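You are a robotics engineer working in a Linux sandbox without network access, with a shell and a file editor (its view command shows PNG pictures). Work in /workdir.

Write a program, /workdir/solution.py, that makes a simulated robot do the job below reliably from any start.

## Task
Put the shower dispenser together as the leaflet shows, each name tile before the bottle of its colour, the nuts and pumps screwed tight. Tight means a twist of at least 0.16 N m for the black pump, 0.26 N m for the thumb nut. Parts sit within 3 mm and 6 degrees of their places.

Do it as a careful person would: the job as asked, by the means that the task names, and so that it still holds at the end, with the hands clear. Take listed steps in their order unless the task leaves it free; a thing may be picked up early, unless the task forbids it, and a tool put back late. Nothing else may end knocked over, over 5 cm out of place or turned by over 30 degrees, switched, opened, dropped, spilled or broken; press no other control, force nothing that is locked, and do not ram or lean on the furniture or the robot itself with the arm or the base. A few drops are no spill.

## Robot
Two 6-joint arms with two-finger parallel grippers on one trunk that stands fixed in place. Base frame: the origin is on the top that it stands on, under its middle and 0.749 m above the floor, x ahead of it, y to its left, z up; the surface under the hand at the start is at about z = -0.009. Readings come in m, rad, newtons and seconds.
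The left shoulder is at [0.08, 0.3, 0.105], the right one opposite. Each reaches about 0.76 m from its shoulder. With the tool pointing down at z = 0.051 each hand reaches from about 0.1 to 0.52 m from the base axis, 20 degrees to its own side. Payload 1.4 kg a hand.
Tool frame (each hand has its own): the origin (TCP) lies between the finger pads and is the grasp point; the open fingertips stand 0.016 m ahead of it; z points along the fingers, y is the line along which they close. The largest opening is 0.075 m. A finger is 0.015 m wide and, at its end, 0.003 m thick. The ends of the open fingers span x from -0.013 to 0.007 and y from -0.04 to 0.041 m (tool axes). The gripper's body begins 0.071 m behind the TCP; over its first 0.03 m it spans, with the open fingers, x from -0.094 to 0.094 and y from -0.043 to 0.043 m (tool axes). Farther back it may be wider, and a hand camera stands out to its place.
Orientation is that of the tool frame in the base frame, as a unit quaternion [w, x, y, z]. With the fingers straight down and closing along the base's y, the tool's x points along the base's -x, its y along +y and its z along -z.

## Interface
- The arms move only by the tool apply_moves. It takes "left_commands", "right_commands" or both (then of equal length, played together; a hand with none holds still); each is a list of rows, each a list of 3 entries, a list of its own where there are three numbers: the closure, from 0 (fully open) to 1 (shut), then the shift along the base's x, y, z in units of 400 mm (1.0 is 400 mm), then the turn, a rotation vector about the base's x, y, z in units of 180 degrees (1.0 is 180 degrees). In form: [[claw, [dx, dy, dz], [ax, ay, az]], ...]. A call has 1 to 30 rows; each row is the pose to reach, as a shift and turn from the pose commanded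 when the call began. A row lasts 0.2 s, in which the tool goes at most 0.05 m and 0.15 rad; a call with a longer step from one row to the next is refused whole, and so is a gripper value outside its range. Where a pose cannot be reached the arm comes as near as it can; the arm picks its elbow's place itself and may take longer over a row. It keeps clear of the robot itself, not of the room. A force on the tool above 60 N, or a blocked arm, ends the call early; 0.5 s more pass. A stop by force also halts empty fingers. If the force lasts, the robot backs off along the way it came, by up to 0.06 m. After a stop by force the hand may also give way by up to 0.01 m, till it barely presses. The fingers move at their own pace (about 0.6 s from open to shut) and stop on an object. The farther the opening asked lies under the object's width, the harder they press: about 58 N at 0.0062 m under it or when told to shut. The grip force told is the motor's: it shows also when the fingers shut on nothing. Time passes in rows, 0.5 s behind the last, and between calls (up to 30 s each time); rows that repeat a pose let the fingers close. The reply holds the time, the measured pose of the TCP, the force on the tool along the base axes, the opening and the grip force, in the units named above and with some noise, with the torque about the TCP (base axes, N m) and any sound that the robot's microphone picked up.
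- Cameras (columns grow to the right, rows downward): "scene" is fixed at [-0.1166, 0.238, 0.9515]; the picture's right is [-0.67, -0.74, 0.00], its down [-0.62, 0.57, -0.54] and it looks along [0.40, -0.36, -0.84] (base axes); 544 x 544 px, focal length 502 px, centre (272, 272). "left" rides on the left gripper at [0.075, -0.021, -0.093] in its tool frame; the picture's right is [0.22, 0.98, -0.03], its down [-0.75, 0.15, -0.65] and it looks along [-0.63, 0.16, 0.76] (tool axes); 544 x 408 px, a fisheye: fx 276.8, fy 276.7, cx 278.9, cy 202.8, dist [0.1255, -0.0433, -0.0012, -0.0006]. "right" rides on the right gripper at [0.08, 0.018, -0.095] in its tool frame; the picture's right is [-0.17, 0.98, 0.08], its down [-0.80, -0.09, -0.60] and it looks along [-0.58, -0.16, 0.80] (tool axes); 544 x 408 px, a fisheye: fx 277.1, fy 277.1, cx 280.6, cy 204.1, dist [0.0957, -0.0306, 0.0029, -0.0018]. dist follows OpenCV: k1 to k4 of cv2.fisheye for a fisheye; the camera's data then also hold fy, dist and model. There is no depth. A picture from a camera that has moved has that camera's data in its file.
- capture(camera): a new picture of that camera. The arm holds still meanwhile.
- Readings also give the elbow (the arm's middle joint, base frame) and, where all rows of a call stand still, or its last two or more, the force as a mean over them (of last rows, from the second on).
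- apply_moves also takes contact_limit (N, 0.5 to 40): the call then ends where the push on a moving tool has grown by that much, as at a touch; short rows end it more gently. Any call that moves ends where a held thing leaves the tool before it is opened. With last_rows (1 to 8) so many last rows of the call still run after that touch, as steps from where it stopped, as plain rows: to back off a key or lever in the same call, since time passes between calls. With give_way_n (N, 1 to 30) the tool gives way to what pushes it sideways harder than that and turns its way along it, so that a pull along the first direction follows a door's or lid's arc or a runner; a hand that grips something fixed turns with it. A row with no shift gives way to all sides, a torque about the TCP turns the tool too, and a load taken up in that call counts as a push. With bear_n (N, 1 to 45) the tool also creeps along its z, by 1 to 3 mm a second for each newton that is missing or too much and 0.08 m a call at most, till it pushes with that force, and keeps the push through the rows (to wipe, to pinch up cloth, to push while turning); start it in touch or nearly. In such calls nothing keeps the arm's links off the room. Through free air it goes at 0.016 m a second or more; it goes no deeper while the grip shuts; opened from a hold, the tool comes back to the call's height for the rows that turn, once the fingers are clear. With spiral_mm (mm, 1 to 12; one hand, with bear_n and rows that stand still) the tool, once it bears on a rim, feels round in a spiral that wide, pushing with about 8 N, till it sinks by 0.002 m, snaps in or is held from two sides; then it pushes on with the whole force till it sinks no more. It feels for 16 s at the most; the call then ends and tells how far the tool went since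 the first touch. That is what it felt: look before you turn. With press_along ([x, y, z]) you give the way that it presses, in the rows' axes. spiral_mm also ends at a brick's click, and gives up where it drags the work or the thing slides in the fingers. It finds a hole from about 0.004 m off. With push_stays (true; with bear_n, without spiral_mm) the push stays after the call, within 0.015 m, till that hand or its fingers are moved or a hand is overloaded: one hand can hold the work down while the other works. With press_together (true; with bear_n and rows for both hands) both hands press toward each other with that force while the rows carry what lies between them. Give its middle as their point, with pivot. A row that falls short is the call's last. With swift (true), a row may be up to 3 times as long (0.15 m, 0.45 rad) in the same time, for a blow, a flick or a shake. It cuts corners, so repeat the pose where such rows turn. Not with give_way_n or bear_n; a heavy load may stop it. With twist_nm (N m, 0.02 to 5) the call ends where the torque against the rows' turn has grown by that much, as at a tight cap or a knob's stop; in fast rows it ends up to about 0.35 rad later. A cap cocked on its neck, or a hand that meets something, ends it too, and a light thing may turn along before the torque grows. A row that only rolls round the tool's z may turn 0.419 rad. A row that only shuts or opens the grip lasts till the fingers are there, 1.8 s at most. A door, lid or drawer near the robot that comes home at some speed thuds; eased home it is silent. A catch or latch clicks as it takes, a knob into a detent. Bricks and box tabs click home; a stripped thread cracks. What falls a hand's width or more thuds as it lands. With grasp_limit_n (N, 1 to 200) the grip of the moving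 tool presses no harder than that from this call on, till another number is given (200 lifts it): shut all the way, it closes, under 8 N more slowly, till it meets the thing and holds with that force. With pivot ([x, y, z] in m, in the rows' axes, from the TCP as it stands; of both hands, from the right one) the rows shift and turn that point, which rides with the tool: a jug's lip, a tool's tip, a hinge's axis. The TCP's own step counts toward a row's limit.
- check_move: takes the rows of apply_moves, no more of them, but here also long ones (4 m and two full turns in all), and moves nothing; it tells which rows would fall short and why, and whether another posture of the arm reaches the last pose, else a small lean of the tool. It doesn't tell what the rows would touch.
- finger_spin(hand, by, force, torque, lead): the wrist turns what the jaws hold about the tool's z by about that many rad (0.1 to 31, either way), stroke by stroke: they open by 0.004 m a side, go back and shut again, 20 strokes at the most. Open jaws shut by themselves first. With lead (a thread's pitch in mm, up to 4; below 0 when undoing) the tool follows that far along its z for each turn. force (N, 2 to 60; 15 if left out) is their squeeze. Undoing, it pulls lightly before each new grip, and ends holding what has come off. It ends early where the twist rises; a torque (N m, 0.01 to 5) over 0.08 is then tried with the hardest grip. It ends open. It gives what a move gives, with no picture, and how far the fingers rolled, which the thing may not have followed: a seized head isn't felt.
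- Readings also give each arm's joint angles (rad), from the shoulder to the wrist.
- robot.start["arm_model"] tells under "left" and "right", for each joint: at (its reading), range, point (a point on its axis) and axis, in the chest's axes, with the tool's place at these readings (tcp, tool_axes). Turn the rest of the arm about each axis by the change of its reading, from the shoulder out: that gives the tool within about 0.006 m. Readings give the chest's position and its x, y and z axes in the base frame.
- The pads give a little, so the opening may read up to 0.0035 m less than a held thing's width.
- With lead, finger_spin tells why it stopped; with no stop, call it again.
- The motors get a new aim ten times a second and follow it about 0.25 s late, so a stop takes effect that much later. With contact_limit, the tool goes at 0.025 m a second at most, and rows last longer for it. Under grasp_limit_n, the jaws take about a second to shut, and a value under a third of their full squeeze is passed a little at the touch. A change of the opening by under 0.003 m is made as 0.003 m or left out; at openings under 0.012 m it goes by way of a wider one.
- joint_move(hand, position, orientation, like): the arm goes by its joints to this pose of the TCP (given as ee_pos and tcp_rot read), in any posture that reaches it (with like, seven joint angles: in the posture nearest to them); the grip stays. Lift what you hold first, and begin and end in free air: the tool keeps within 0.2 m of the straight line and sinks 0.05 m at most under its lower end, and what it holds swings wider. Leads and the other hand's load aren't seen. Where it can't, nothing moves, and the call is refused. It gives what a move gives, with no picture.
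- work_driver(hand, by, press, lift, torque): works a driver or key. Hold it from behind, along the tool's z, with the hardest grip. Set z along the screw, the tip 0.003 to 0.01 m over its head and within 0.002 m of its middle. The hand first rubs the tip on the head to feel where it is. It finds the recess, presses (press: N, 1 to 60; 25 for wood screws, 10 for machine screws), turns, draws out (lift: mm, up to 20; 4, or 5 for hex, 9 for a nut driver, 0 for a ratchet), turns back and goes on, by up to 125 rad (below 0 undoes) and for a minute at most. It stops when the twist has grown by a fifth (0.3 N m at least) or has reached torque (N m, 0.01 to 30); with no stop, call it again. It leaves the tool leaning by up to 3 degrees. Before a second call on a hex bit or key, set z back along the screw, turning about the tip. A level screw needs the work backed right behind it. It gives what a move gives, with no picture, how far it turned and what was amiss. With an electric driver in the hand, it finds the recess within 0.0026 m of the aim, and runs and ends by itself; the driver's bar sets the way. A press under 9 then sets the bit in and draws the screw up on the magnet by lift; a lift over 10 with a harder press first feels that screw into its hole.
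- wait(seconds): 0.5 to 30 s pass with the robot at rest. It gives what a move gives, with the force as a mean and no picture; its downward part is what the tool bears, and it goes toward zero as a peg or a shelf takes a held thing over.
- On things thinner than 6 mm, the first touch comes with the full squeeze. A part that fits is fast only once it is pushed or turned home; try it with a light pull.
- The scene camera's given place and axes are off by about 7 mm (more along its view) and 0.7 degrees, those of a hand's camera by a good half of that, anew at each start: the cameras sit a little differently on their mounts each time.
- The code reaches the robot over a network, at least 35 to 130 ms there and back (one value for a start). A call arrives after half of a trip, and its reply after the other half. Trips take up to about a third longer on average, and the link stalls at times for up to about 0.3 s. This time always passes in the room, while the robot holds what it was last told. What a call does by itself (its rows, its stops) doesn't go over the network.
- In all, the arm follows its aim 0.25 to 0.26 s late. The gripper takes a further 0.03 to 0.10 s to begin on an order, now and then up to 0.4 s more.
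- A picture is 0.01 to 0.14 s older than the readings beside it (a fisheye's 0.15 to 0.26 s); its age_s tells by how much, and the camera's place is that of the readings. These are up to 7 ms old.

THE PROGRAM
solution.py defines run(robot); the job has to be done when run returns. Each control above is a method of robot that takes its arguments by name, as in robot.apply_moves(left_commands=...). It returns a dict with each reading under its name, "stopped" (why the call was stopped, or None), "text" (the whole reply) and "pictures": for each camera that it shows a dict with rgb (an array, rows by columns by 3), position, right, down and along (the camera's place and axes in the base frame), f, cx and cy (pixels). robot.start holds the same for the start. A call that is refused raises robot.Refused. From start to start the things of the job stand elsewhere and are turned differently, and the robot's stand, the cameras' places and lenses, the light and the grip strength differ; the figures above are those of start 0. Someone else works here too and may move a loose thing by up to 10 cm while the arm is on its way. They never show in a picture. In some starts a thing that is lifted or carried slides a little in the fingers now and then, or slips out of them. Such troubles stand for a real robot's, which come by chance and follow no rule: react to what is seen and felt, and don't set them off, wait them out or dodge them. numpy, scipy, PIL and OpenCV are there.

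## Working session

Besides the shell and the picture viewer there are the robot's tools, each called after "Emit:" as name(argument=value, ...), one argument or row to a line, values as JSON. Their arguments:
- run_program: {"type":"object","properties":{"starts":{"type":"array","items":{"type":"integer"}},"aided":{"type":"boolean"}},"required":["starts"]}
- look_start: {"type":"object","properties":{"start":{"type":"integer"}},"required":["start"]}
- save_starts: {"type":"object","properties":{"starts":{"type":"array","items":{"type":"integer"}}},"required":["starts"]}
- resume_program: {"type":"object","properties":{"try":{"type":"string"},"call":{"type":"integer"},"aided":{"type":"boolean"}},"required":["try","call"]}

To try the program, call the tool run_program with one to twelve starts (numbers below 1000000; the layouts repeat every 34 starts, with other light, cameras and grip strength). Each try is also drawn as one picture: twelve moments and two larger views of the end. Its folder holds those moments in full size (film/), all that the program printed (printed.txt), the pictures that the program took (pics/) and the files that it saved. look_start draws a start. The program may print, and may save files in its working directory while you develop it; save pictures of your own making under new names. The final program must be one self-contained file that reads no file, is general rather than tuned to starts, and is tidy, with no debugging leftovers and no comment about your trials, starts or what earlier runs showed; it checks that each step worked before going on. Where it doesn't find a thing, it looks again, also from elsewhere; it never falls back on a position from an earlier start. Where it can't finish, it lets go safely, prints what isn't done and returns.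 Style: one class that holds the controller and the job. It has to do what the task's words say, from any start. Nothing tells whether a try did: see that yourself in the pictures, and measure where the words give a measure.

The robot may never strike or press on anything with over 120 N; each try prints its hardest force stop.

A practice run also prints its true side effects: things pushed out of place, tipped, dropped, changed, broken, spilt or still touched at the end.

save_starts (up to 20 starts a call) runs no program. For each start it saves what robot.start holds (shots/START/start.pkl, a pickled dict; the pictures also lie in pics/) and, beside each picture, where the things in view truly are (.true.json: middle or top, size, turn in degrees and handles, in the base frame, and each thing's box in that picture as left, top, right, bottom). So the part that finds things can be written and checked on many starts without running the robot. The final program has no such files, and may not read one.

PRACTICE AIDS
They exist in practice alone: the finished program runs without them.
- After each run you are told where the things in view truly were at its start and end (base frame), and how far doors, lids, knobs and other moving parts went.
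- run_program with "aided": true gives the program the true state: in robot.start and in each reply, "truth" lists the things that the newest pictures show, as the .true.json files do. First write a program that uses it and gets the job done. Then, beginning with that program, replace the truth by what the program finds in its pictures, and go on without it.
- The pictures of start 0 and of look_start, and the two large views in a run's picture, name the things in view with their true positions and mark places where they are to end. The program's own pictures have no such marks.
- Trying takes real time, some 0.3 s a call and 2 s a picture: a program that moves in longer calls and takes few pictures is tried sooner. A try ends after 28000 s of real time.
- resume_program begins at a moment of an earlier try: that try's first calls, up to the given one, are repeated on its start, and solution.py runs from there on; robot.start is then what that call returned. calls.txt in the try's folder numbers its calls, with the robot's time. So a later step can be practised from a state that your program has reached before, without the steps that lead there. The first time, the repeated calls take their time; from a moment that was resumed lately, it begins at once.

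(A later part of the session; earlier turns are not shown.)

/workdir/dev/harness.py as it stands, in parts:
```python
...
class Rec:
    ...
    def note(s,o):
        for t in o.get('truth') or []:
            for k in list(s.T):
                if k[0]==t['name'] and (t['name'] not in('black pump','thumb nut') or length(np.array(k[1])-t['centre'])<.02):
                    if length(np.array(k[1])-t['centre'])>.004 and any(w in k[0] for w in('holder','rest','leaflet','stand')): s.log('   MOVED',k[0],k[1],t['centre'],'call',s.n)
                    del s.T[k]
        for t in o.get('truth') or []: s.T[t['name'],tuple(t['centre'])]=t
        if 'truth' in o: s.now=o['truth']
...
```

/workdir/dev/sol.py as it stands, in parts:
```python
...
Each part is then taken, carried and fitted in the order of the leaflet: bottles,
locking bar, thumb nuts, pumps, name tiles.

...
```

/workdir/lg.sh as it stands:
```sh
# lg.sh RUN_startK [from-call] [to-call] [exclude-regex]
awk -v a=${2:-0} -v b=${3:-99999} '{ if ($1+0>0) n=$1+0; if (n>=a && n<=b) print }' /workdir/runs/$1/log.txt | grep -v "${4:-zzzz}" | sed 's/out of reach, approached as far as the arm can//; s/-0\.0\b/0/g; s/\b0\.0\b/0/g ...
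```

View /workdir/v/a.jpg

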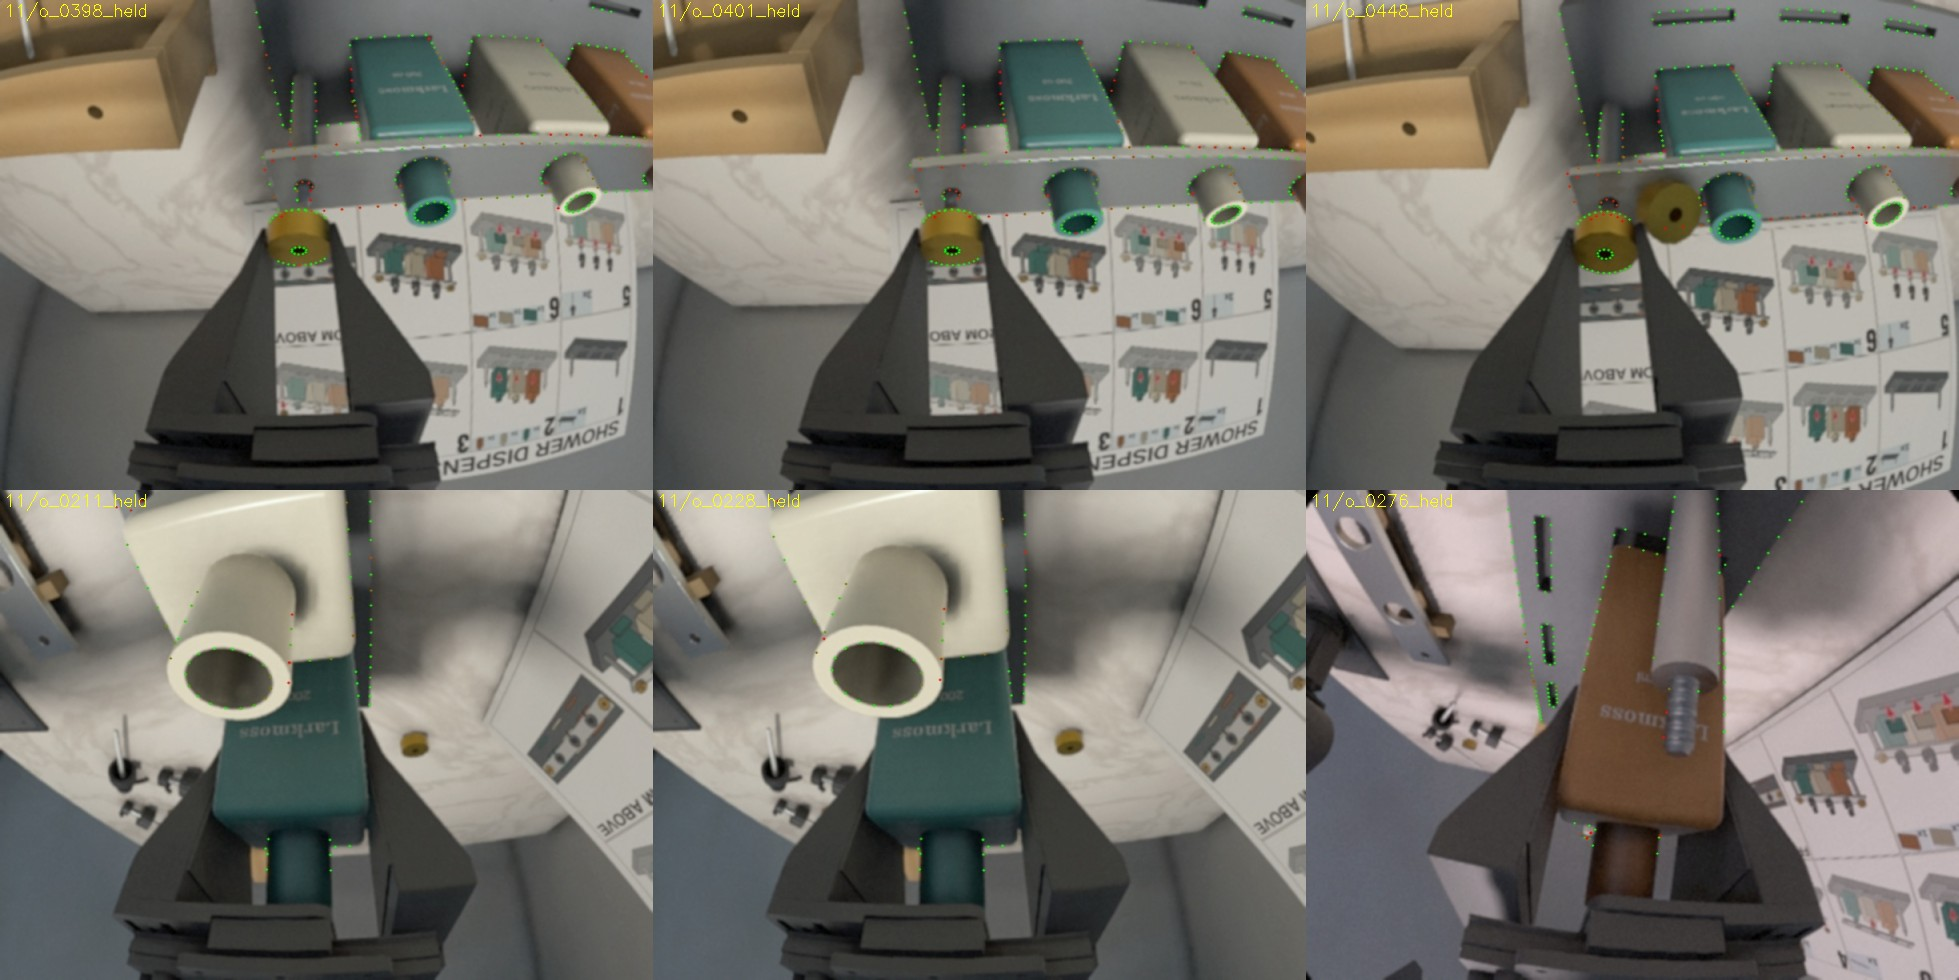

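```bash
cd /workdir && ./lg.sh 029_start8 330 1500 'refit3\|settle\|stand[124]\| width\|held' | sed 's/black pump//; s/thumb nut//' | cut -c1-120 | head -190
```

```text
339 t606 stroke nut 0.66   (1 -0) foot 128 yaw -78 tilt 0
340 t610 TAKE nut right cost 2.9 lean 20 w26 [ 0.442 -0.176  0.   ] 
343 t616 refit1 nut 0.76 [-0.1 -0.7 -0.1 | 0 0 0.1] true off 5 tilt 0/0
351 t637 OVER [0.1 1.8 13.3 | -1.2 0.8 -0.6]  (0 3) foot 142 yaw 7 tilt 1
354 t639 OVER [0.9 -0.8 9.1 | -0.7 1.1 -4.3]  (1 1) foot 138 yaw 3 tilt 1
363 t648 touch [0.5 -0.6 -0.6 | -1.5 -0.2 -0.4]  (-0 1) foot 129 yaw 7 tilt 0
365 t649 touch [-0.1 -1.0 -0.2 | -0.7 -0.2 0.6]  (-0 1) foot 129 yaw 8 tilt 0
371 t660 SEATED  (-0 1) foot 129 yaw 8 tilt 0 want foot 128
371 t660 take nut right cost 6.0 lean -30 w26 [ 0.361 -0.082  0.129] angle 120
381 t677 stroke nut 0.33   (-0 1) foot 128 yaw 248 tilt 0
381 t677 take nut right cost 6.0 lean -30 w26 [ 0.361 -0.083  0.129] angle 120
390 t696 stroke nut 0.66   (-0 1) foot 128 yaw 129 tilt 0
411 t737 TAKE pump right cost 1.5 lean -72 w31 [ 0.164 -0.653  0.017] 
414 t747 refit1 pump 0.64 [-0.7 -1.2 -0.2 | 0 0 0] true off 6 tilt 96/95
425 t771 OVER [-0.8 -1.3 107.1 | -0.5 -0.6 -0.5]  (-5 5) foot 151 yaw 223 tilt 1
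431 t775 OVER [-0.4 -1.8 99.4 | 0.9 0.6 -0.8]  (-5 4) foot 144 yaw 223 tilt 1
433 t777 touch [-3.2 2.9 85.9 | -1.4 -1.2 -0.9]  (-8 8) foot 130 yaw 223 tilt 2
441 t792 touch [-2.2 7.0 11.3 | -0.3 -0.8 -0.9]  (-7 12) foot 55 yaw 223 tilt 1
451 t824 rubbed 9 False [0.3 11.4 10.6 | 0.8 -4.9 -3.1]  (-2 14) foot 53 yaw 220 tilt 6
451 t824 RETRY pump
456 t834 OVER [-1.4 9.3 102.6 | -4.4 -3.5 -3.4]  (-2 15) foot 145 yaw 220 tilt 6
464 t840 OVER [0.7 -3.0 102.3 | 0.5 1.1 -0.5]  (-3 4) foot 147 yaw 223 tilt 1
466 t842 touch [-2.4 2.6 86.4 | -2.2 -1.1 -0.7]  (-6 9) foot 130 yaw 223 tilt 3
476 t859 touch [-0.6 3.9 11.7 | 1.4 0.4 -0.9]  (-5 11) foot 56 yaw 223 tilt 1
486 t892 rubbed 9 False [0.9 9.5 10.6 | 3.9 -1.9 -2.1]  (-4 13) foot 53 yaw 222 tilt 4
486 t892 RETRY pump
491 t902 OVER [-1.4 9.7 105.3 | 1.8 -1.9 -2.0]  (-5 14) foot 149 yaw 222 tilt 4
496 t905 OVER [3.1 -0.8 100.2 | 0.1 1.6 -2.5]  (-2 4) foot 146 yaw 222 tilt 5
498 t908 touch [0.7 4.1 86.6 | -2.2 -0.1 -2.8]  (-5 8) foot 131 yaw 222 tilt 7
507 t925 touch [-0.8 2.8 7.9 | -0.8 -0.2 -0.5]  (-6 7) foot 53 yaw 224 tilt 5
517 t957 rubbed 9 False [2.2 7.1 7.7 | 2.9 -1.4 -3.4]  (-3 11) foot 54 yaw 221 tilt 4
517 t957 RETRY pump
521 t964 OVER [3.9 7.7 9.9 | 1.5 -0.6 -3.3]  (-3 11) foot 54 yaw 221 tilt 4
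535 t976 OVER [1.0 5.9 102.6 | 0.2 1.3 -1.0]  (-7 8) foot 147 yaw 223 tilt 4
537 t978 touch [-3.7 11.3 86.7 | -2.4 -0.9 -1.0]  (-10 13) foot 130 yaw 223 tilt 6
546 t994 touch [0.7 7.0 10.4 | 0.5 -0.1 -2.2]  (-7 9) foot 55 yaw 222 tilt 3
556 t1027 rubbed 9 False [7.1 13.0 10.6 | 3.4 -1.9 -5.4]  (1 14) foot 54 yaw 219 tilt 4
556 t1027 RETRY pump
557 t1030 MISHAP pump the pump does not go in @ advance fit
576 t1072 TAKE pump right cost 2.0 lean -72 w31 [0.136 0.04  0.017] 
579 t1079 refit1 pump 0.55 [-0.4 1.1 0 | 0 0 -0.1] true off 2 tilt 90/90
591 t1101 OVER [-2.1 0.4 106.9 | -0.8 0.2 0.6]  (-6 7) foot 154 yaw 227 tilt 1
598 t1107 OVER [1.9 -2.4 103.3 | 1.0 0.7 0.1]  (-2 5) foot 149 yaw 227 tilt 1
600 t1109 touch [-1.3 3.5 87.0 | -1.8 -1.2 0]  (-5 9) foot 132 yaw 227 tilt 2
610 t1128 touch [0 2.9 3.2 | -2.1 -1.3 -0.5]  (-4 9) foot 49 yaw 226 tilt 2
613 t1130 touch [-0.7 0.3 -0.1 | -0.2 -0.1 0.2]  (-4 7) foot 46 yaw 227 tilt 1
619 t1140 SEATED  (-4 5) foot 47 yaw 227 tilt 0 want foot 45
619 t1140 take pump right cost 6.1 lean -36 w31 [ 0.371 -0.214  0.131] angle 108
630 t1164 stroke pump 0.30   (7 4) foot 46 yaw 119 tilt 0
630 t1164 take pump right cost 12.0 lean -84 w31 [ 0.371 -0.214  0.131] angle 48
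641 t1184 stroke pump 0.42   (8 -2) foot 45 yaw 72 tilt 0
641 t1184 take pump right cost 6.3 lean -48 w31 [ 0.37  -0.214  0.127] angle 120
654 t1213 stroke pump 0.75   (-4 -5) foot 44 yaw -48 tilt 0
654 t1213 take pump right cost 7.4 lean -72 w31 [ 0.371 -0.214  0.129] angle 108
664 t1239 stroke pump 1.05   (-2 7) foot 43 yaw 205 tilt 0
664 t1239 take pump right cost 6.4 lean -72 w31 [ 0.37  -0.215  0.129] angle 120
674 t1268 stroke pump 1.38   (8 -1) foot 42 yaw 85 tilt 0
674 t1268 take pump right cost 6.0 lean -48 w31 [ 0.37  -0.216  0.127] angle 120
684 t1294 stroke pump 1.71   (-3 -6) foot 41 yaw -35 tilt 0
684 t1294 take pump right cost 16.9 lean -48 w31 [ 0.371 -0.214  0.127] angle 36
694 t1309 stroke pump 1.81   (-6 -2) foot 41 yaw -71 tilt 0
694 t1309 take pump right cost 6.4 lean -60 w31 [ 0.369 -0.214  0.127] angle 120
708 t1337 stroke pump 1.98 RESISTED  (-5 5) foot 41 yaw 228 tilt 0
708 t1337 take pump right cost 6.3 lean -48 w31 [ 0.371 -0.216  0.127] angle 120
720 t1357 stroke pump 1.99 RESISTED  (-6 6) foot 41 yaw 230 tilt 0
724 t1364 SEATED  (-6 6) foot 41 yaw 230 tilt 0 want foot 40
724 t1364 TIGHT pump 1.99
725 t1371 TAKE pump right cost 2.1 lean -84 w31 [ 0.249 -0.625  0.014] 
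728 t1380 refit1 pump 0.64 [0 -0.2 -0.5 | 0 0 -0.5] true off 7 tilt 90/89
743 t1406 OVER [1.7 0.4 104.6 | -0.8 -0.9 0.8]  (-5 1) foot 148 yaw 258 tilt 1
747 t1408 OVER [1.8 -2.0 102.1 | 1.0 0.8 2.3]  (-7 -1) foot 147 yaw 260 tilt 1
749 t1410 touch [-1.2 2.1 89.4 | -0.7 -1.5 2.5]  (-8 2) foot 134 yaw 260 tilt 2
760 t1429 touch [-1.8 5.5 10.4 | -0.8 0 2.7]  (-9 5) foot 55 yaw 260 tilt 1
770 t1461 rubbed 9 False [3.1 13.0 10.5 | 4.7 -0.7 8.0]  (-5 7) foot 54 yaw 265 tilt 5
770 t1461 RETRY pump
775 t1470 OVER [3.8 12.6 106.1 | 6.0 -2.0 8.6]  (-4 8) foot 151 yaw 266 tilt 5
789 t1482 OVER [3.4 2.8 104.3 | 1.2 1.0 8.4]  (-5 -5) foot 148 yaw 266 tilt 10
793 t1486 touch [-1.6 5.3 89.1 | -1.1 -0.9 8.5]  (-9 -4) foot 133 yaw 266 tilt 12
796 t1494 RETRY pump
801 t1501 OVER [2.6 -1.7 108.2 | -8.5 3.1 0.6]  (-6 -4) foot 151 yaw 258 tilt 9
815 t1514 OVER [1.0 3.3 103.1 | -0.1 1.0 6.0]  (-7 2) foot 148 yaw 263 tilt 1
818 t1516 touch [-3.8 6.6 89.7 | -1.6 -1.7 5.1]  (-12 5) foot 133 yaw 262 tilt 2
827 t1532 touch [0.1 1.9 4.5 | -1.8 -1.3 1.4]  (-7 0) foot 48 yaw 259 tilt 2
830 t1534 touch [0.1 1.3 1.1 | 0.8 -0.1 0.9]  (-7 1) foot 46 yaw 258 tilt 0
837 t1548 SEATED  (-7 1) foot 47 yaw 258 tilt 0 want foot 45
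837 t1548 take pump right cost 5.8 lean -36 w31 [ 0.366 -0.14   0.131] angle 132
857 t1579 stroke pump 0.36   (6 4) foot 46 yaw 128 tilt 0
857 t1579 take pump right cost 12.0 lean -84 w31 [ 0.366 -0.141  0.131] angle 48
872 t1604 stroke pump 0.49   (7 -2) foot 45 yaw 82 tilt 0
872 t1604 take pump right cost 6.0 lean -36 w31 [ 0.365 -0.138  0.13 ] angle 132
891 t1639 stroke pump 0.85   (-6 -6) foot 44 yaw -48 tilt 0
891 t1639 take pump left cost inf lean -60 w31 [ 0.366 -0.14   0.129] angle 12
891 t1639 MISHAP pump the pump is out of reach @ advance screw stroke take
899 t1654 take pump left cost 8.1 lean -60 w31 [ 0.367 -0.139  0.128] angle 84
921 t1690 stroke pump 1.07   (-6 4) foot 43 yaw 230 tilt 0
921 t1690 take pump right cost 7.8 lean -36 w31 [ 0.363 -0.137  0.127] angle 108
933 t1716 stroke pump 1.37   (6 4) foot 42 yaw 124 tilt 0
933 t1716 take pump right cost 12.3 lean -84 w31 [ 0.365 -0.139  0.128] angle 48
947 t1738 stroke pump 1.49   (7 -2) foot 42 yaw 80 tilt 0
947 t1738 take pump right cost 7.4 lean -36 w31 [ 0.366 -0.139  0.127] angle 132
965 t1770 stroke pump 1.85   (-6 -5) foot 41 yaw -50 tilt 0
965 t1770 take pump left cost inf lean -60 w31 [ 0.367 -0.141  0.127] angle 12
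965 t1770 MISHAP pump the pump is out of reach @ advance screw stroke take
973 t1785 take pump left cost 8.8 lean -48 w31 [ 0.367 -0.14   0.126] angle 72
987 t1811 stroke pump 1.99 RESISTED  (-7 0) foot 41 yaw 262 tilt 0
987 t1811 take pump right cost 10.9 lean -36 w31 [ 0.365 -0.138  0.126] angle 84
1009 t1844 stroke pump 2.00 RESISTED  (-7 0) foot 41 yaw 261 tilt 0
1013 t1851 SEATED  (-7 0) foot 41 yaw 261 tilt 0 want foot 40
1013 t1851 TIGHT pump 2.00
1014 t1857 TAKE pump left cost inf lean -60 w31 [ 0.199 -0.482  0.018] 
1014 t1857 MISHAP pump the pump is out of reach @ advance take
1029 t1894 TAKE pump left cost inf lean -60 w31 [ 0.199 -0.483  0.018] 
1029 t1894 MISHAP pump the pump is out of reach @ advance take
1045 t1935 TAKE pump left cost inf lean -60 w31 [ 0.199 -0.482  0.017] 
1045 t1935 MISHAP pump the pump is out of reach @ advance take
1060 t1969 TAKE pump right cost 4.7 lean -84 w31 [ 0.199 -0.482  0.019] 
1063 t1974 refit1 pump 0.56 [0 0.7 -0.5 | 0 0 0.4] true off 9 tilt 101/102
1072 t1993 OVER [0.2 1.0 109.6 | 1.5 2.7 0.2]  (-6 -1) foot 154 yaw -61 tilt 3
1086 t2006 OVER [2.2 -0.5 103.3 | 0.7 1.0 5.2]  (-4 -4) foot 149 yaw -56 tilt 1
1088 t2008 touch [1.1 7.1 87.6 | -2.5 -0.1 5.2]  (-4 3) foot 132 yaw -56 tilt 2
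1096 t2024 touch [-0.1 5.2 9.7 | -0.9 0 1.1]  (-6 2) foot 55 yaw -60 tilt 1
1104 t2049 rubbed 7 True [3.2 8.8 2.1 | 0 0.7 8.2]  (-5 -3) foot 47 yaw -55 tilt 1
1106 t2051 touch [0.6 4.8 1.8 | 1.3 0.8 0.9]  (-6 -5) foot 47 yaw -63 tilt 1
1113 t2071 SEATED  (-7 -5) foot 47 yaw -63 tilt 0 want foot 45
1113 t2071 take pump right cost 10.8 lean -48 w31 [ 0.376 -0.292  0.13 ] angle 60
1129 t2094 stroke pump 0.16   (-2 6) foot 46 yaw 201 tilt 0
1129 t2094 take pump right cost 11.3 lean -36 w31 [ 0.376 -0.291  0.132] angle 132
1139 t2118 stroke pump 0.52   (7 -3) foot 45 yaw 70 tilt 0
1139 t2118 take pump right cost 21.5 lean -36 w31 [ 0.376 -0.292  0.131] angle 24
1154 t2137 stroke pump 0.58   (7 -4) foot 45 yaw 64 tilt 0
1154 t2137 take pump right cost 11.1 lean -60 w31 [ 0.377 -0.291  0.13 ] angle 96
1169 t2167 stroke pump 0.84   (-3 -6) foot 44 yaw -30 tilt 0
1169 t2167 take pump right cost 9.4 lean -36 w31 [ 0.375 -0.293  0.13 ] angle 96
1190 t2199 stroke pump 1.10   (-1 7) foot 43 yaw 192 tilt 0
1190 t2199 take pump right cost 18.9 lean -84 w31 [ 0.376 -0.293  0.129] angle 36
1200 t2218 stroke pump 1.19   (3 7) foot 42 yaw 159 tilt 0
1200 t2218 take pump right cost 7.6 lean -36 w31 [ 0.376 -0.291  0.125] angle 120
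1222 t2254 stroke pump 1.52   (7 -5) foot 41 yaw 57 tilt 0
1222 t2254 take pump right cost 25.3 lean -36 w31 [ 0.377 -0.292  0.128] angle 24
1242 t2278 stroke pump 1.58   (7 -3) foot 42 yaw 63 tilt 0
1242 t2278 take pump right cost 11.1 lean -60 w31 [ 0.377 -0.292  0.127] angle 84
1256 t2306 stroke pump 1.81   (-1 -7) foot 41 yaw -18 tilt 0
1256 t2306 take pump right cost 7.6 lean -48 w31 [ 0.376 -0.293  0.127] angle 96
1277 t2336 stroke pump 1.87 RESISTED  (-5 -6) foot 41 yaw -49 tilt 0
1277 t2336 take pump right cost 9.5 lean -36 w31 [ 0.377 -0.293  0.126] angle 96
1297 t2368 take pump right cost 8.4 lean -36 w31 [ 0.377 -0.29   0.126] angle 96
1316 t2392 MISHAP pump something keeps the fingers from the pump @ advance screw stroke take
1324 t2408 take pump right cost 9.6 lean -36 w31 [ 0.377 -0.29   0.127] angle 84
1342 t2433 MISHAP pump something keeps the fingers from the pump @ advance screw stroke take
1350 t2450 take pump right cost 8.6 lean -36 w31 [ 0.378 -0.291  0.127] angle 96
1369 t2476 MISHAP pump something keeps the fingers from the pump @ advance screw stroke take
1377 t2492 take pump right cost 9.0 lean -60 w31 [ 0.378 -0.29   0.127] angle 84
1385 t2506 stroke pump 1.88 RESISTED  (-6 -5) foot 41 yaw -53 tilt 0
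1385 t2506 take pump right cost 8.7 lean -36 w31 [ 0.378 -0.289  0.127] angle 84
1405 t2529 MISHAP pump something keeps the fingers from the pump @ advance screw stroke take
1413 t2545 take pump right cost 9.7 lean -36 w31 [ 0.373 -0.288  0.125] angle 84
1431 t2570 MISHAP pump something keeps the fingers from the pump @ advance screw stroke take
1432 t2573 END cpu 125 {'pump': np.int64(1), 'tile': 3}
```

```bash
cd /workdir && ./lg.sh 029_start8 411 500 'refit3\|stand[124]\| width' | sed 's/black pump//; s/thumb nut//' | cut -c1-120; echo; ./lg.sh 029_start8 0 1500 | grep 'settle\|RESIST' | awk '{printf "%s ", ($3=="settle")?$4:"R("$1")"}'; echo; ./lg.sh 029_start8 1256 1345 'refit3\| width' | sed 's/black pump//; s/thumb nut//' | cut -c1-120
```

```text
411 t737 TAKE pump right cost 1.5 lean -72 w31 [ 0.164 -0.653  0.017] 
414 t747 refit1 pump 0.64 [-0.7 -1.2 -0.2 | 0 0 0] true off 6 tilt 96/95
415 t749 settle 1 [2.9 2.6 -0.1 | 0 0.5 0.4] -> [1.1 0.7 -0.4 | -0.3 0.6 -0.1]
417 t752 settle 1 [0.2 2.4 2.2 | 0.1 0.4 0.3] -> [0.2 -0.1 1.9 | -0.4 0.4 0]
425 t771 held 0.56 [0.1 0.4 0.9 | -0.1 -0.1 0.1]
425 t771 OVER [-0.8 -1.3 107.1 | -0.5 -0.6 -0.5]  (-5 5) foot 151 yaw 223 tilt 1
429 t775 settle 4 [-1.4 0.3 5.0 | -1.4 1.4 -0.5] -> [0.1 0.5 -2.7 | -0.2 0.3 -1.0]
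431 t775 held 0.55 [0.1 0 0.3 | 0 -0.2 0.1]
431 t775 OVER [-0.4 -1.8 99.4 | 0.9 0.6 -0.8]  (-5 4) foot 144 yaw 223 tilt 1
431 t775 settle 0 [-0.1 1.6 -0.6 | 0.1 -0.2 -0.8] -> [-0.1 1.6 -0.6 | 0.1 -0.2 -0.8]
433 t777 touch [-3.2 2.9 85.9 | -1.4 -1.2 -0.9]  (-8 8) foot 130 yaw 223 tilt 2
439 t790 settle 0 [-0.7 0.2 1.0 | -0.6 1.0 0] -> [-0.7 0.2 1.0 | -0.6 1.0 0]
441 t792 touch [-2.2 7.0 11.3 | -0.3 -0.8 -0.9]  (-7 12) foot 55 yaw 223 tilt 1
451 t824 rubbed 9 False [0.3 11.4 10.6 | 0.8 -4.9 -3.1]  (-2 14) foot 53 yaw 220 tilt 6
451 t824 RETRY pump
456 t834 held 0.53 [0.9 0.1 -3.0 | 0 5.4 -0.3]
456 t834 OVER [-1.4 9.3 102.6 | -4.4 -3.5 -3.4]  (-2 15) foot 145 yaw 220 tilt 6
462 t840 settle 6 [4.9 -5.2 1.0 | -4.6 5.2 -3.4] -> [0.2 -0.6 -0.1 | 0.3 0.4 -0.3]
464 t840 held 0.53 [-0.2 -0.1 0.2 | 0.1 0.2 0]
464 t840 OVER [0.7 -3.0 102.3 | 0.5 1.1 -0.5]  (-3 4) foot 147 yaw 223 tilt 1
464 t840 settle 0 [-0.4 -1.1 2.3 | 0.6 0.2 -0.5] -> [-0.4 -1.1 2.3 | 0.6 0.2 -0.5]
466 t842 touch [-2.4 2.6 86.4 | -2.2 -1.1 -0.7]  (-6 9) foot 130 yaw 223 tilt 3
474 t858 settle 2 [-1.6 -0.9 0.8 | -1.3 1.4 0] -> [0.6 0.9 0.6 | 0.2 -0.5 0]
476 t859 touch [-0.6 3.9 11.7 | 1.4 0.4 -0.9]  (-5 11) foot 56 yaw 223 tilt 1
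486 t892 rubbed 9 False [0.9 9.5 10.6 | 3.9 -1.9 -2.1]  (-4 13) foot 53 yaw 222 tilt 4
486 t892 RETRY pump
491 t902 held 0.34 [1.0 -0.2 -0.9 | 0.2 2.2 -0.9]
491 t902 OVER [-1.4 9.7 105.3 | 1.8 -1.9 -2.0]  (-5 14) foot 149 yaw 222 tilt 4
494 t905 settle 3 [11.5 -0.3 3.3 | -2.6 -0.9 -2.0] -> [0.3 -0.3 -0.4 | 0.4 0 -2.7]
496 t905 held 0.36 [1.4 0 0.1 | 0.1 1.1 0.1]
496 t905 OVER [3.1 -0.8 100.2 | 0.1 1.6 -2.5]  (-2 4) foot 146 yaw 222 tilt 5
496 t905 settle 0 [-1.6 -0.4 0.2 | 1.1 0.7 -2.5] -> [-1.6 -0.4 0.2 | 1.1 0.7 -2.5]
498 t908 touch [0.7 4.1 86.6 | -2.2 -0.1 -2.8]  (-5 8) foot 131 yaw 222 tilt 7

1 3 2 5 1 2 3 12 0 4 2 1 2 2 3 9 0 1 1 5 5 0 1 1 1 1 1 2 7 0 2 0 1 1 1 4 0 0 6 0 2 3 0 1 12 0 1 2 2 5 0 1 0 2 1 1 2 2 0 1 0 1 1 0 1 1 1 4 R(708) 1 3 R(720) 1 5 2 0 3 12 2 12 1 2 0 12 1 5 0 10 7 6 0 3 1 4 0 9 1 4 R(987) 1 12 R(1009) 0 0 12 0 1 1 7 0 1 3 4 3 3 1 12 1 1 1 12 0 12 0 5 1 12 R(1277) 0 2 12 1 12 1 12 0 0 R(1385) 3 12 0 12 
1256 t2306 stroke pump 1.81   (-1 -7) foot 41 yaw -18 tilt 0
1256 t2306 take pump right cost 7.6 lean -48 w31 [ 0.376 -0.293  0.127] angle 96
1259 t2314 stand1 0.78 n245 [0 0.8 -0.5 | 0 0 0.3] z -0.1
1260 t2315 settle 1 [0.2 -3.2 -1.1 | -0.1 0.8 -0.2] -> [0.3 -1.8 -0.8 | -0.1 0.8 0.2]
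1273 t2329 settle 12 [-1.0 -1.9 -2.2 | 0.4 1.6 0.6] -> [0 -2.0 -1.7 | 0.6 0.6 0.9]
1277 t2336 stroke pump 1.87 RESISTED  (-5 -6) foot 41 yaw -49 tilt 0
1277 t2336 take pump right cost 9.5 lean -36 w31 [ 0.377 -0.293  0.126] angle 96
1280 t2340 stand1 0.75 n279 [-2.1 2.2 0.8 | -0.1 0 0.1] z 0.7
1280 t2340 settle 0 [2.1 -0.8 -3.3 | 0.9 0.2 1.7] -> [2.1 -0.8 -3.3 | 0.9 0.2 1.7]
   #1289 apply_moves stopped in row 2 (right hand): the held thing left the tool; the commanded pose is now the measured
1289 t2350 MISHAP pump stopped in row 2 (right hand): the held thing left the tool; the commanded pose is now the measur
1297 t2368 stand4 0.67 n1257 [0.7 0.9 -0.5 | 0 0.5 0.2] z 0.2
1297 t2368 take pump right cost 8.4 lean -36 w31 [ 0.377 -0.29   0.126] angle 96
1300 t2374 stand1 0.72 n302 [0.1 -1.2 0.5 | 0.1 -0.3 -0.2] z 0.6
1302 t2376 settle 2 [-2.6 0.5 -4.2 | -0.6 1.5 0.4] -> [-1.0 0.6 -0.4 | -0.7 0.3 0.3]
1315 t2390 settle 12 [-12.3 -1.8 10.4 | 0.4 1.4 -0.3] -> [-6.2 1.2 7.5 | 1.8 0.8 0.2]
1316 t2392 MISHAP pump something keeps the fingers from the pump @ advance screw stroke take
1324 t2408 stand4 0.68 n1238 [0.2 0.2 -0.1 | -0.2 0.3 0.2] z 0.5
1324 t2408 take pump right cost 9.6 lean -36 w31 [ 0.377 -0.29   0.127] angle 84
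1327 t2416 stand1 0.71 n287 [0 -1.0 0.3 | 0.1 -0.3 -0.2] z 0.8
1328 t2417 settle 1 [-0.9 2.0 -1.4 | -0.4 1.0 -0.3] -> [-0.4 0.7 -0.8 | -1.1 0.7 -0.1]
1341 t2431 settle 12 [-9.0 -1.5 8.5 | 0 1.2 -0.1] -> [-9.0 -1.0 4.2 | 1.3 1.8 0]
1342 t2433 MISHAP pump something keeps the fingers from the pump @ advance screw stroke take
```

```bash
cd /workdir && ls runs/029_start8 | grep -v '^o_\|^ck_'; head -c 600 runs/029_start8/calls.txt; echo; sed -n '1272,1278p' runs/029_start8/calls.txt | cut -c1-300; ls runs/029_start8/pics | wc -l; du -sh runs/029*; cat dev/ex.py | head -40
```

```text
calls.txt
film
film.png
log.txt
pics
printed.txt
solution.py
1 2.8 s apply_moves
2 3.8 s apply_moves
3 6.6 s apply_moves
4 7.6 s apply_moves
5 13.6 s apply_moves
6 13.7 s capture
7 16.1 s apply_moves
8 16.1 s capture
9 18.6 s apply_moves
10 18.7 s capture
11 20.2 s apply_moves
12 20.3 s capture
13 24.9 s apply_moves
14 25.0 s capture
15 28.0 s apply_moves
16 28.1 s capture
17 31.1 s apply_moves
18 31.1 s capture
19 36.3 s apply_moves
20 36.4 s capture
21 39.0 s apply_moves
22 39.0 s capture
23 41.4 s apply_moves
24 41.5 s capture
25 46.7 s apply_moves
26 46.7 s capture
27 49.7 s apply_moves
28 49.8 s capture
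29 52.9 s apply_moves
30 53.0 s capture
31 55
1272 2328.0 s apply_moves
1273 2329.0 s apply_moves
1274 2329.9 s apply_moves
1275 2332.0 s apply_moves
1276 2333.3 s apply_moves
1277 2335.6 s apply_moves
1278 2336.8 s apply_moves
590
521M	runs/029_start0
125M	runs/029_start1
14M	runs/029_start10
673M	runs/029_start11
669M	runs/029_start12
335M	runs/029_start2
68M	runs/029_start3
46M	runs/029_start4
40M	runs/029_start5
133M	runs/029_start6
112M	runs/029_start8
283M	runs/029_start9
from kin import *
import pickle,time
class Ex:
    def __init__(s,robot):
        s.robot=robot;s.r=robot.start
        s.cmd={h:(np.array(s.r[h+'_ee_pos']),quat(s.r[h+'_tcp_rot'])) for h in SIDE}
        s.claw={h:0. for h in SIDE};s.log=[]
    def pose(s,h): return np.array(s.r[h+'_ee_pos']),quat(s.r[h+'_tcp_rot'])
    def send(s,paths,**kw):
        for h,v in paths.items():
            o=[s.cmd[h]]
            for p,R in v:
                p0,R0=o[-1];w=log(R@R0.T);n=int(max(np.linalg.norm(p-p0)/.049,np.linalg.norm(w)/.148))+1
                o+=[(p0+(p-p0)*i/n,rv(w*i/n)@R0) for i in range(1,n+1)]
            paths[h]=o[1:]
        n=max(len(v) for v in paths.values())
        paths={h:v+[v[-1]]*(n-len(v)) for h,v in paths.items()}
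        for i in range(0,n,30):
            a={}
            for h,v in paths.items():
                p0,R0=s.cmd[h]
                a[h+'_commands']=[[s.claw[h],((p-p0)/.4).tolist(),(log(R@R0.T)/np.pi).tolist()] for p,R in v[i:i+30]]
                s.cmd[h]=v[i:i+30][-1]
            s.r=s.robot.apply_moves(**a,**kw)
            if s.r['stopped']: print('STOP',s.r['stopped']);break
    def jpath(s,h,q):
        q0=ik(h,*s.cmd[h]);n=1
        while True:
            P=[fk(h,q0+(q-q0)*i/n) for i in range(n+1)]
            if all(np.linalg.norm(a[0]-b[0])<.045 and np.linalg.norm(log(a[1]@b[1].T))<.14 for a,b in zip(P,P[1:])): return P[1:]
            n+=1
    def lpath(s,h,p,R,st=.03):
        p0,R0=s.cmd[h];w=log(R@R0.T);n=int(max(np.linalg.norm(p-p0)/st,np.linalg.norm(w)/.13))+1
        return [(p0+(p-p0)*i/n,rv(w*i/n)@R0) for i in range(1,n+1)]
    def jm(s,**qs): s.send({h:s.jpath(h,np.array(q,float))+[fk(h,q)]*2 for h,q in qs.items()})
    def lm(s,h,p,R,st=.03,**kw): s.send({h:s.lpath(h,np.array(p),R,st)},**kw)
    def grip(s,h,c,**kw): s.claw[h]=c; s.send({h:[s.cmd[h]]},**kw)
    def cap(s,c,tag=''):
        r=s.robot.capture(camera=c)
        s.log.append(dict(cam=c,tag=tag,pic=r['pictures'][c],truth=r.get('truth'),r={k:v for k,v in s.r.items() if k not in('pictures','truth')},cmd=dict(s.cmd)))
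```

```bash
cd /workdir && rm runs/029_start{0,11,2,9}/ck_*search.pkl; ls runs/029_start12/ck_*search.pkl | tail -n +3 | xargs rm; f(){ ./lg.sh $1 $2 $3 'refit3\|stand[124]\| width\|held\|settle [0-9] \| take \|stroke\|refit1' | sed 's/black pump//; s/thumb nut//; s/locking//' | cut -c1-130; }; f 029_start3 100 700; echo; f 029_start5 100 300
```

```text
119 t285 STOCK s=1.047 cpu 48 [2 1 0] stand: 5 pump holder: 6 tile holder: 2 bar: 4 bottle: 3 6 3 tile: 3 3 3 pump: 6 7 6 nut: 4 6
140 t341 TAKE bottle left cost 1.2 lean -20 w50 [ 0.254  0.369 -0.   ] 
152 t364 OVER [1.0 5.0 39.8 | 3.3 1.0 1.5] orange bottle (1 1) foot 46 yaw 3 tilt 4
159 t370 OVER [0.5 1.0 27.2 | 0.4 0.1 0.3] orange bottle (-0 -0) foot 34 yaw 1 tilt 1
166 t378 touch [-0.2 -0.3 19.0 | -0.4 0.8 0] orange bottle (0 -1) foot 27 yaw 1 tilt 1
168 t381 rubbed 1 True [-2.1 -0.8 12.6 | -0.7 1.4 -0.1] orange bottle (-0 -0) foot 21 yaw 0 tilt 1
171 t384 touch [-1.3 0.3 0.3 | 0 0.3 0] orange bottle (-1 -1) foot 8 yaw 0 tilt 1
177 t399 SEATED orange bottle (0 -1) foot 8 yaw 0 tilt 0 want foot 8
179 t408 TAKE bottle right cost 1.2 lean -20 w50 [ 0.447 -0.117  0.002] 
191 t428 OVER [-0.1 2.8 31.1 | 0.4 -0.5 -0.4] teal bottle (0 3) foot 39 yaw -89 tilt 0
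193 t429 OVER [-1.0 2.4 29.1 | 0.2 -0.2 -0.6] teal bottle (-0 2) foot 37 yaw -89 tilt 0
198 t434 touch [-0.1 -0.2 18.5 | -1.4 -0.7 0.3] teal bottle (-0 2) foot 26 yaw -88 tilt 2
200 t438 rubbed 1 True [-0.4 1.0 15.6 | -1.3 -0.7 0.4] teal bottle (-0 2) foot 23 yaw -88 tilt 2
203 t441 touch [0.2 1.1 0 | 0.2 -0.2 0.2] teal bottle (-0 1) foot 8 yaw -88 tilt 0
209 t454 SEATED teal bottle (-0 -0) foot 8 yaw -88 tilt 0 want foot 8
211 t462 TAKE bottle left cost 1.9 lean -20 w50 [ 0.439  0.287 -0.   ] 
222 t480 OVER [0.8 1.2 40.1 | 0.4 -1.5 0.3] cream bottle (0 0) foot 47 yaw -89 tilt 1
233 t492 settle 11 [0.7 0.1 13.1 | -0.8 0 0.3] -> [0.3 -0.3 1.4 | 0.1 0.9 0]
234 t492 OVER [0.7 0 28.6 | -0.6 -0.1 -0.1] cream bottle (2 1) foot 36 yaw -90 tilt 0
246 t505 settle 12 [-0.3 -0.1 3.7 | 0.2 0.9 -0.1] -> [-0.7 2.0 -1.2 | 0.8 1.3 0.1]
248 t507 touch [-1.6 -0.4 22.8 | -1.1 0.5 0.1] cream bottle (0 0) foot 30 yaw -90 tilt 1
250 t510 rubbed 1 True [-1.2 -0.9 16.4 | -1.4 0.9 -0.2] cream bottle (1 1) foot 23 yaw -90 tilt 1
253 t514 touch [-0.5 -0.2 0.7 | -0.4 0 -0.1] cream bottle (0 0) foot 8 yaw -90 tilt 0
260 t533 SEATED cream bottle (0 0) foot 8 yaw -90 tilt 0 want foot 8
267 t551 TAKE bar left cost 4.8 lean -30 w40 [ 0.201 -0.092  0.013] 
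278 t570 OVER [-5.5 -1.3 38.5 | -0.7 0.8 0.6]  bar (-4 -1) foot 155 yaw 1 tilt 1
284 t575 OVER [1.4 -0.8 34.7 | -0.8 -1.1 -0.2]  bar (3 -1) foot 150 yaw 0 tilt 1
296 t588 settle 12 [-0.5 -1.7 3.4 | -0.7 1.0 -0.2] -> [0 -0.1 0 | 0 1.0 0]
298 t590 touch [0.2 -0.5 25.7 | -1.2 0.3 0]  bar (1 -1) foot 143 yaw 0 tilt 1
300 t594 rubbed 1 True [-2.2 -1.1 8.6 | -2.4 2.3 0]  bar (-1 -1) foot 120 yaw 0 tilt 3
301 t594 touch [-2.2 -1.1 8.6 | -2.4 2.3 0]  bar (-1 -1) foot 120 yaw 0 tilt 3
304 t597 touch [-0.5 -0.9 4.9 | -0.2 -0.4 0]  bar (0 -1) foot 122 yaw 1 tilt 1
306 t601 rubbed 1 True [-1.4 -1.6 4.4 | -0.2 -0.5 -0.2]  bar (0 -1) foot 121 yaw 0 tilt 1
312 t611 SEATED  bar (0 -1) foot 119 yaw 0 tilt 0 want foot 119
326 t647 TAKE nut left cost 1.6 lean -20 w27 [ 0.138 -0.113  0.   ] 
336 t665 OVER [2.2 -0.4 15.7 | -1.0 0.5 -0.4]  (3 -1) foot 148 yaw 130 tilt 0
340 t668 OVER [-0.4 -0.4 8.5 | 0.4 0 -2.2]  (-0 -2) foot 140 yaw 128 tilt 2
342 t671 touch [0.2 -0.2 -1.9 | -1.1 1.1 -2.2]  (-0 -1) foot 131 yaw 128 tilt 0
344 t672 touch [0.7 -0.2 -1.5 | -0.4 0.1 -0.5]  (-0 -1) foot 131 yaw 129 tilt 0
350 t684 SEATED  (-0 -1) foot 131 yaw 129 tilt 0 want foot 133
370 t727 TAKE nut right cost 2.1 lean -10 w27 [ 0.157 -0.359 -0.001] 
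382 t746 OVER [2.4 -2.5 12.3 | -0.7 -0.3 -0.3]  (3 -2) foot 146 yaw 190 tilt 0
385 t749 OVER [0.4 -1.3 7.8 | 0.7 0.5 -2.7]  (1 -1) foot 141 yaw 188 tilt 2
390 t754 touch [0 1.0 -3.2 | -1.2 -0.1 -2.3]  (-1 1) foot 131 yaw 188 tilt 0
391 t754 touch [0 1.0 -3.2 | -1.2 -0.1 -2.3]  (-1 1) foot 131 yaw 188 tilt 0
397 t764 SEATED  (-1 1) foot 131 yaw 190 tilt 0 want foot 133
436 t844 TAKE pump right cost 2.3 lean -84 w32 [ 0.473 -0.343  0.016] 
450 t874 OVER [1.1 -0.5 110.3 | -1.0 -0.2 -0.1]  (-5 4) foot 156 yaw 240 tilt 1
456 t879 OVER [2.6 -0.5 106.1 | 0.1 1.1 0]  (-5 4) foot 152 yaw 240 tilt 1
458 t881 touch [-4.0 3.0 88.8 | -1.6 -1.8 0]  (-9 7) foot 134 yaw 240 tilt 3
468 t900 touch [-2.1 0.9 3.3 | -0.5 -0.7 0.2]  (-9 5) foot 49 yaw 240 tilt 1
470 t901 touch [-0.3 0 2.7 | 0.3 0 -0.3]  (-7 5) foot 49 yaw 240 tilt 0
477 t917 SEATED  (-7 5) foot 49 yaw 240 tilt 0 want foot 47
509 t969 settle 12 [-0.3 -3.3 0.2 | -0.3 0.3 -0.3] -> [-0.1 -2.0 -0.5 | 0.4 0.6 -0.2]
   MOVED dispenser stand (0.323, -0.088, 0.062) [0.32, -0.085, 0.062] call 626
632 t1202 SEATED  (8 3) foot 42 yaw 113 tilt 0 want foot 42
632 t1202 TIGHT pump 2.57
633 t1207 TAKE pump right cost 2.5 lean 60 w32 [ 0.15  -0.476  0.02 ] 
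651 t1232 settle 12 [0.7 0.3 1.9 | 0.8 -0.4 1.3] -> [0.2 0.1 -1.4 | 1.5 -0.2 0.4]
659 t1252 OVER [2.6 1.7 110.9 | -0.3 -0.9 -1.3]  (-5 -1) foot 157 yaw -72 tilt 2
663 t1255 OVER [1.4 0.9 107.8 | -0.8 1.3 -3.7]  (-6 -2) foot 156 yaw -74 tilt 1
665 t1257 touch [-4.1 3.0 91.1 | -2.0 -2.3 -3.9]  (-10 0) foot 138 yaw -75 tilt 3
677 t1279 touch [-0.1 2.8 9.2 | -0.9 -2.2 -3.0]  (-6 0) foot 56 yaw -74 tilt 3
   #686 apply_moves right hand : row 1 (row 1: joint 4 at its end (1 is at the shoulder); short by 0.005 m and 0.017 rad)
687 t1310 rubbed 9 False [-6.5 7.2 8.9 | -5.4 -7.5 -10.0]  (-10 4) foot 53 yaw -81 tilt 10
687 t1310 RETRY pump
   #688 apply_moves right hand : row 1 (row 1: joint 4 at its end (1 is at the shoulder); short by 0.018 m and 0.035 rad)
692 t1317 OVER [-4.2 5.4 10.2 | -5.7 -7.5 -10.8]  (-10 3) foot 53 yaw -82 tilt 10

113 t267 STOCK s=1.015 cpu 46 [2 1 0] stand: 4 pump holder: 5 tile holder: 4 bar: 3 bottle: 5 4 3 tile: 4 4 5 pump: 3 4 4 nut: 3 4
133 t317 TAKE bottle left cost 1.1 lean -20 w48 [0.32  0.394 0.001] 
144 t338 OVER [2.5 0.1 36.2 | 0.4 -0.7 0.4] cream bottle (2 1) foot 43 yaw 0 tilt 1
147 t340 OVER [0.5 2.7 26.4 | 1.2 -0.2 0.1] cream bottle (0 2) foot 33 yaw -1 tilt 1
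150 t343 touch [0.6 -0.8 16.2 | -0.7 -0.1 0] cream bottle (-0 1) foot 23 yaw -1 tilt 1
154 t348 touch [0.4 0 1.2 | 0.1 -0.1 0] cream bottle (0 1) foot 8 yaw -1 tilt 0
160 t361 SEATED cream bottle (-0 0) foot 8 yaw 0 tilt 0 want foot 8
161 t367 TAKE bottle left cost 1.6 lean -20 w48 [0.486 0.437 0.   ] 
173 t388 OVER [-1.1 -3.4 32.5 | 0.5 -0.1 0.7] orange bottle (0 -2) foot 42 yaw 180 tilt 1
177 t392 OVER [0.6 4.8 28.7 | 0.9 -0.5 -2.0] orange bottle (0 3) foot 37 yaw 179 tilt 1
180 t395 touch [-0.1 -0.9 17.3 | -0.8 -0.6 -0.5] orange bottle (1 -0) foot 26 yaw 180 tilt 1
183 t402 rubbed 2 True [-0.7 -0.1 11.0 | -0.8 -0.5 0.1] orange bottle (-1 1) foot 19 yaw 181 tilt 1
186 t405 touch [-0.2 0.9 -0.8 | 0 0.1 0.1] orange bottle (0 1) foot 8 yaw 181 tilt 0
192 t418 SEATED orange bottle (1 -0) foot 8 yaw 181 tilt 0 want foot 8
193 t425 TAKE bottle left cost 4.2 lean -40 w48 [0.607 0.289 0.   ] 
205 t448 OVER [-2.7 3.2 35.2 | 1.4 -0.2 0.9] teal bottle (-3 2) foot 44 yaw 181 tilt 1
210 t453 OVER [1.0 0.6 26.9 | -0.4 -0.7 0.7] teal bottle (-0 2) foot 35 yaw 181 tilt 1
218 t461 touch [-0.2 0.3 19.1 | -0.5 -0.1 0.1] teal bottle (-1 1) foot 27 yaw 181 tilt 1
221 t469 rubbed 2 True [0.8 0.3 13.2 | -1.0 0.2 -0.1] teal bottle (-0 2) foot 21 yaw 181 tilt 2
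224 t472 touch [0.1 1.1 -0.6 | 0 -0.1 0] teal bottle (-0 2) foot 8 yaw 181 tilt 0
230 t482 SEATED teal bottle (-1 1) foot 8 yaw 181 tilt 0 want foot 8
237 t498 TAKE bar right cost 4.1 lean -20 w39 [0.204 0.166 0.015] 
250 t519 OVER [4.5 0.6 37.7 | 0 -0.6 -0.1]  bar (6 1) foot 153 yaw 180 tilt 1
253 t521 OVER [2.2 0.3 29.5 | 0 1.1 0.1]  bar (2 -0) foot 143 yaw 180 tilt 1
258 t526 touch [0.1 -0.1 18.4 | 0.3 -0.4 -0.1]  bar (-1 -1) foot 133 yaw 180 tilt 1
260 t528 touch [-0.6 -0.1 10.9 | 0.5 -1.4 -0.1]  bar (-1 -1) foot 123 yaw 180 tilt 2
263 t531 touch [0.5 -0.5 1.5 | 0 0 0]  bar (0 -1) foot 117 yaw 180 tilt 1
269 t545 SEATED  bar (0 -1) foot 116 yaw 180 tilt 0 want foot 116
269 t545 MISHAP nut there is no clear way for the right arm @ advance locate inspect look_at travel route
287 t607 MISHAP nut there is no clear way for the left arm @ advance locate inspect look_at travel route
287 t607 END cpu 81 {'nut': 2, 'pump': 3, 'tile': 3}
```

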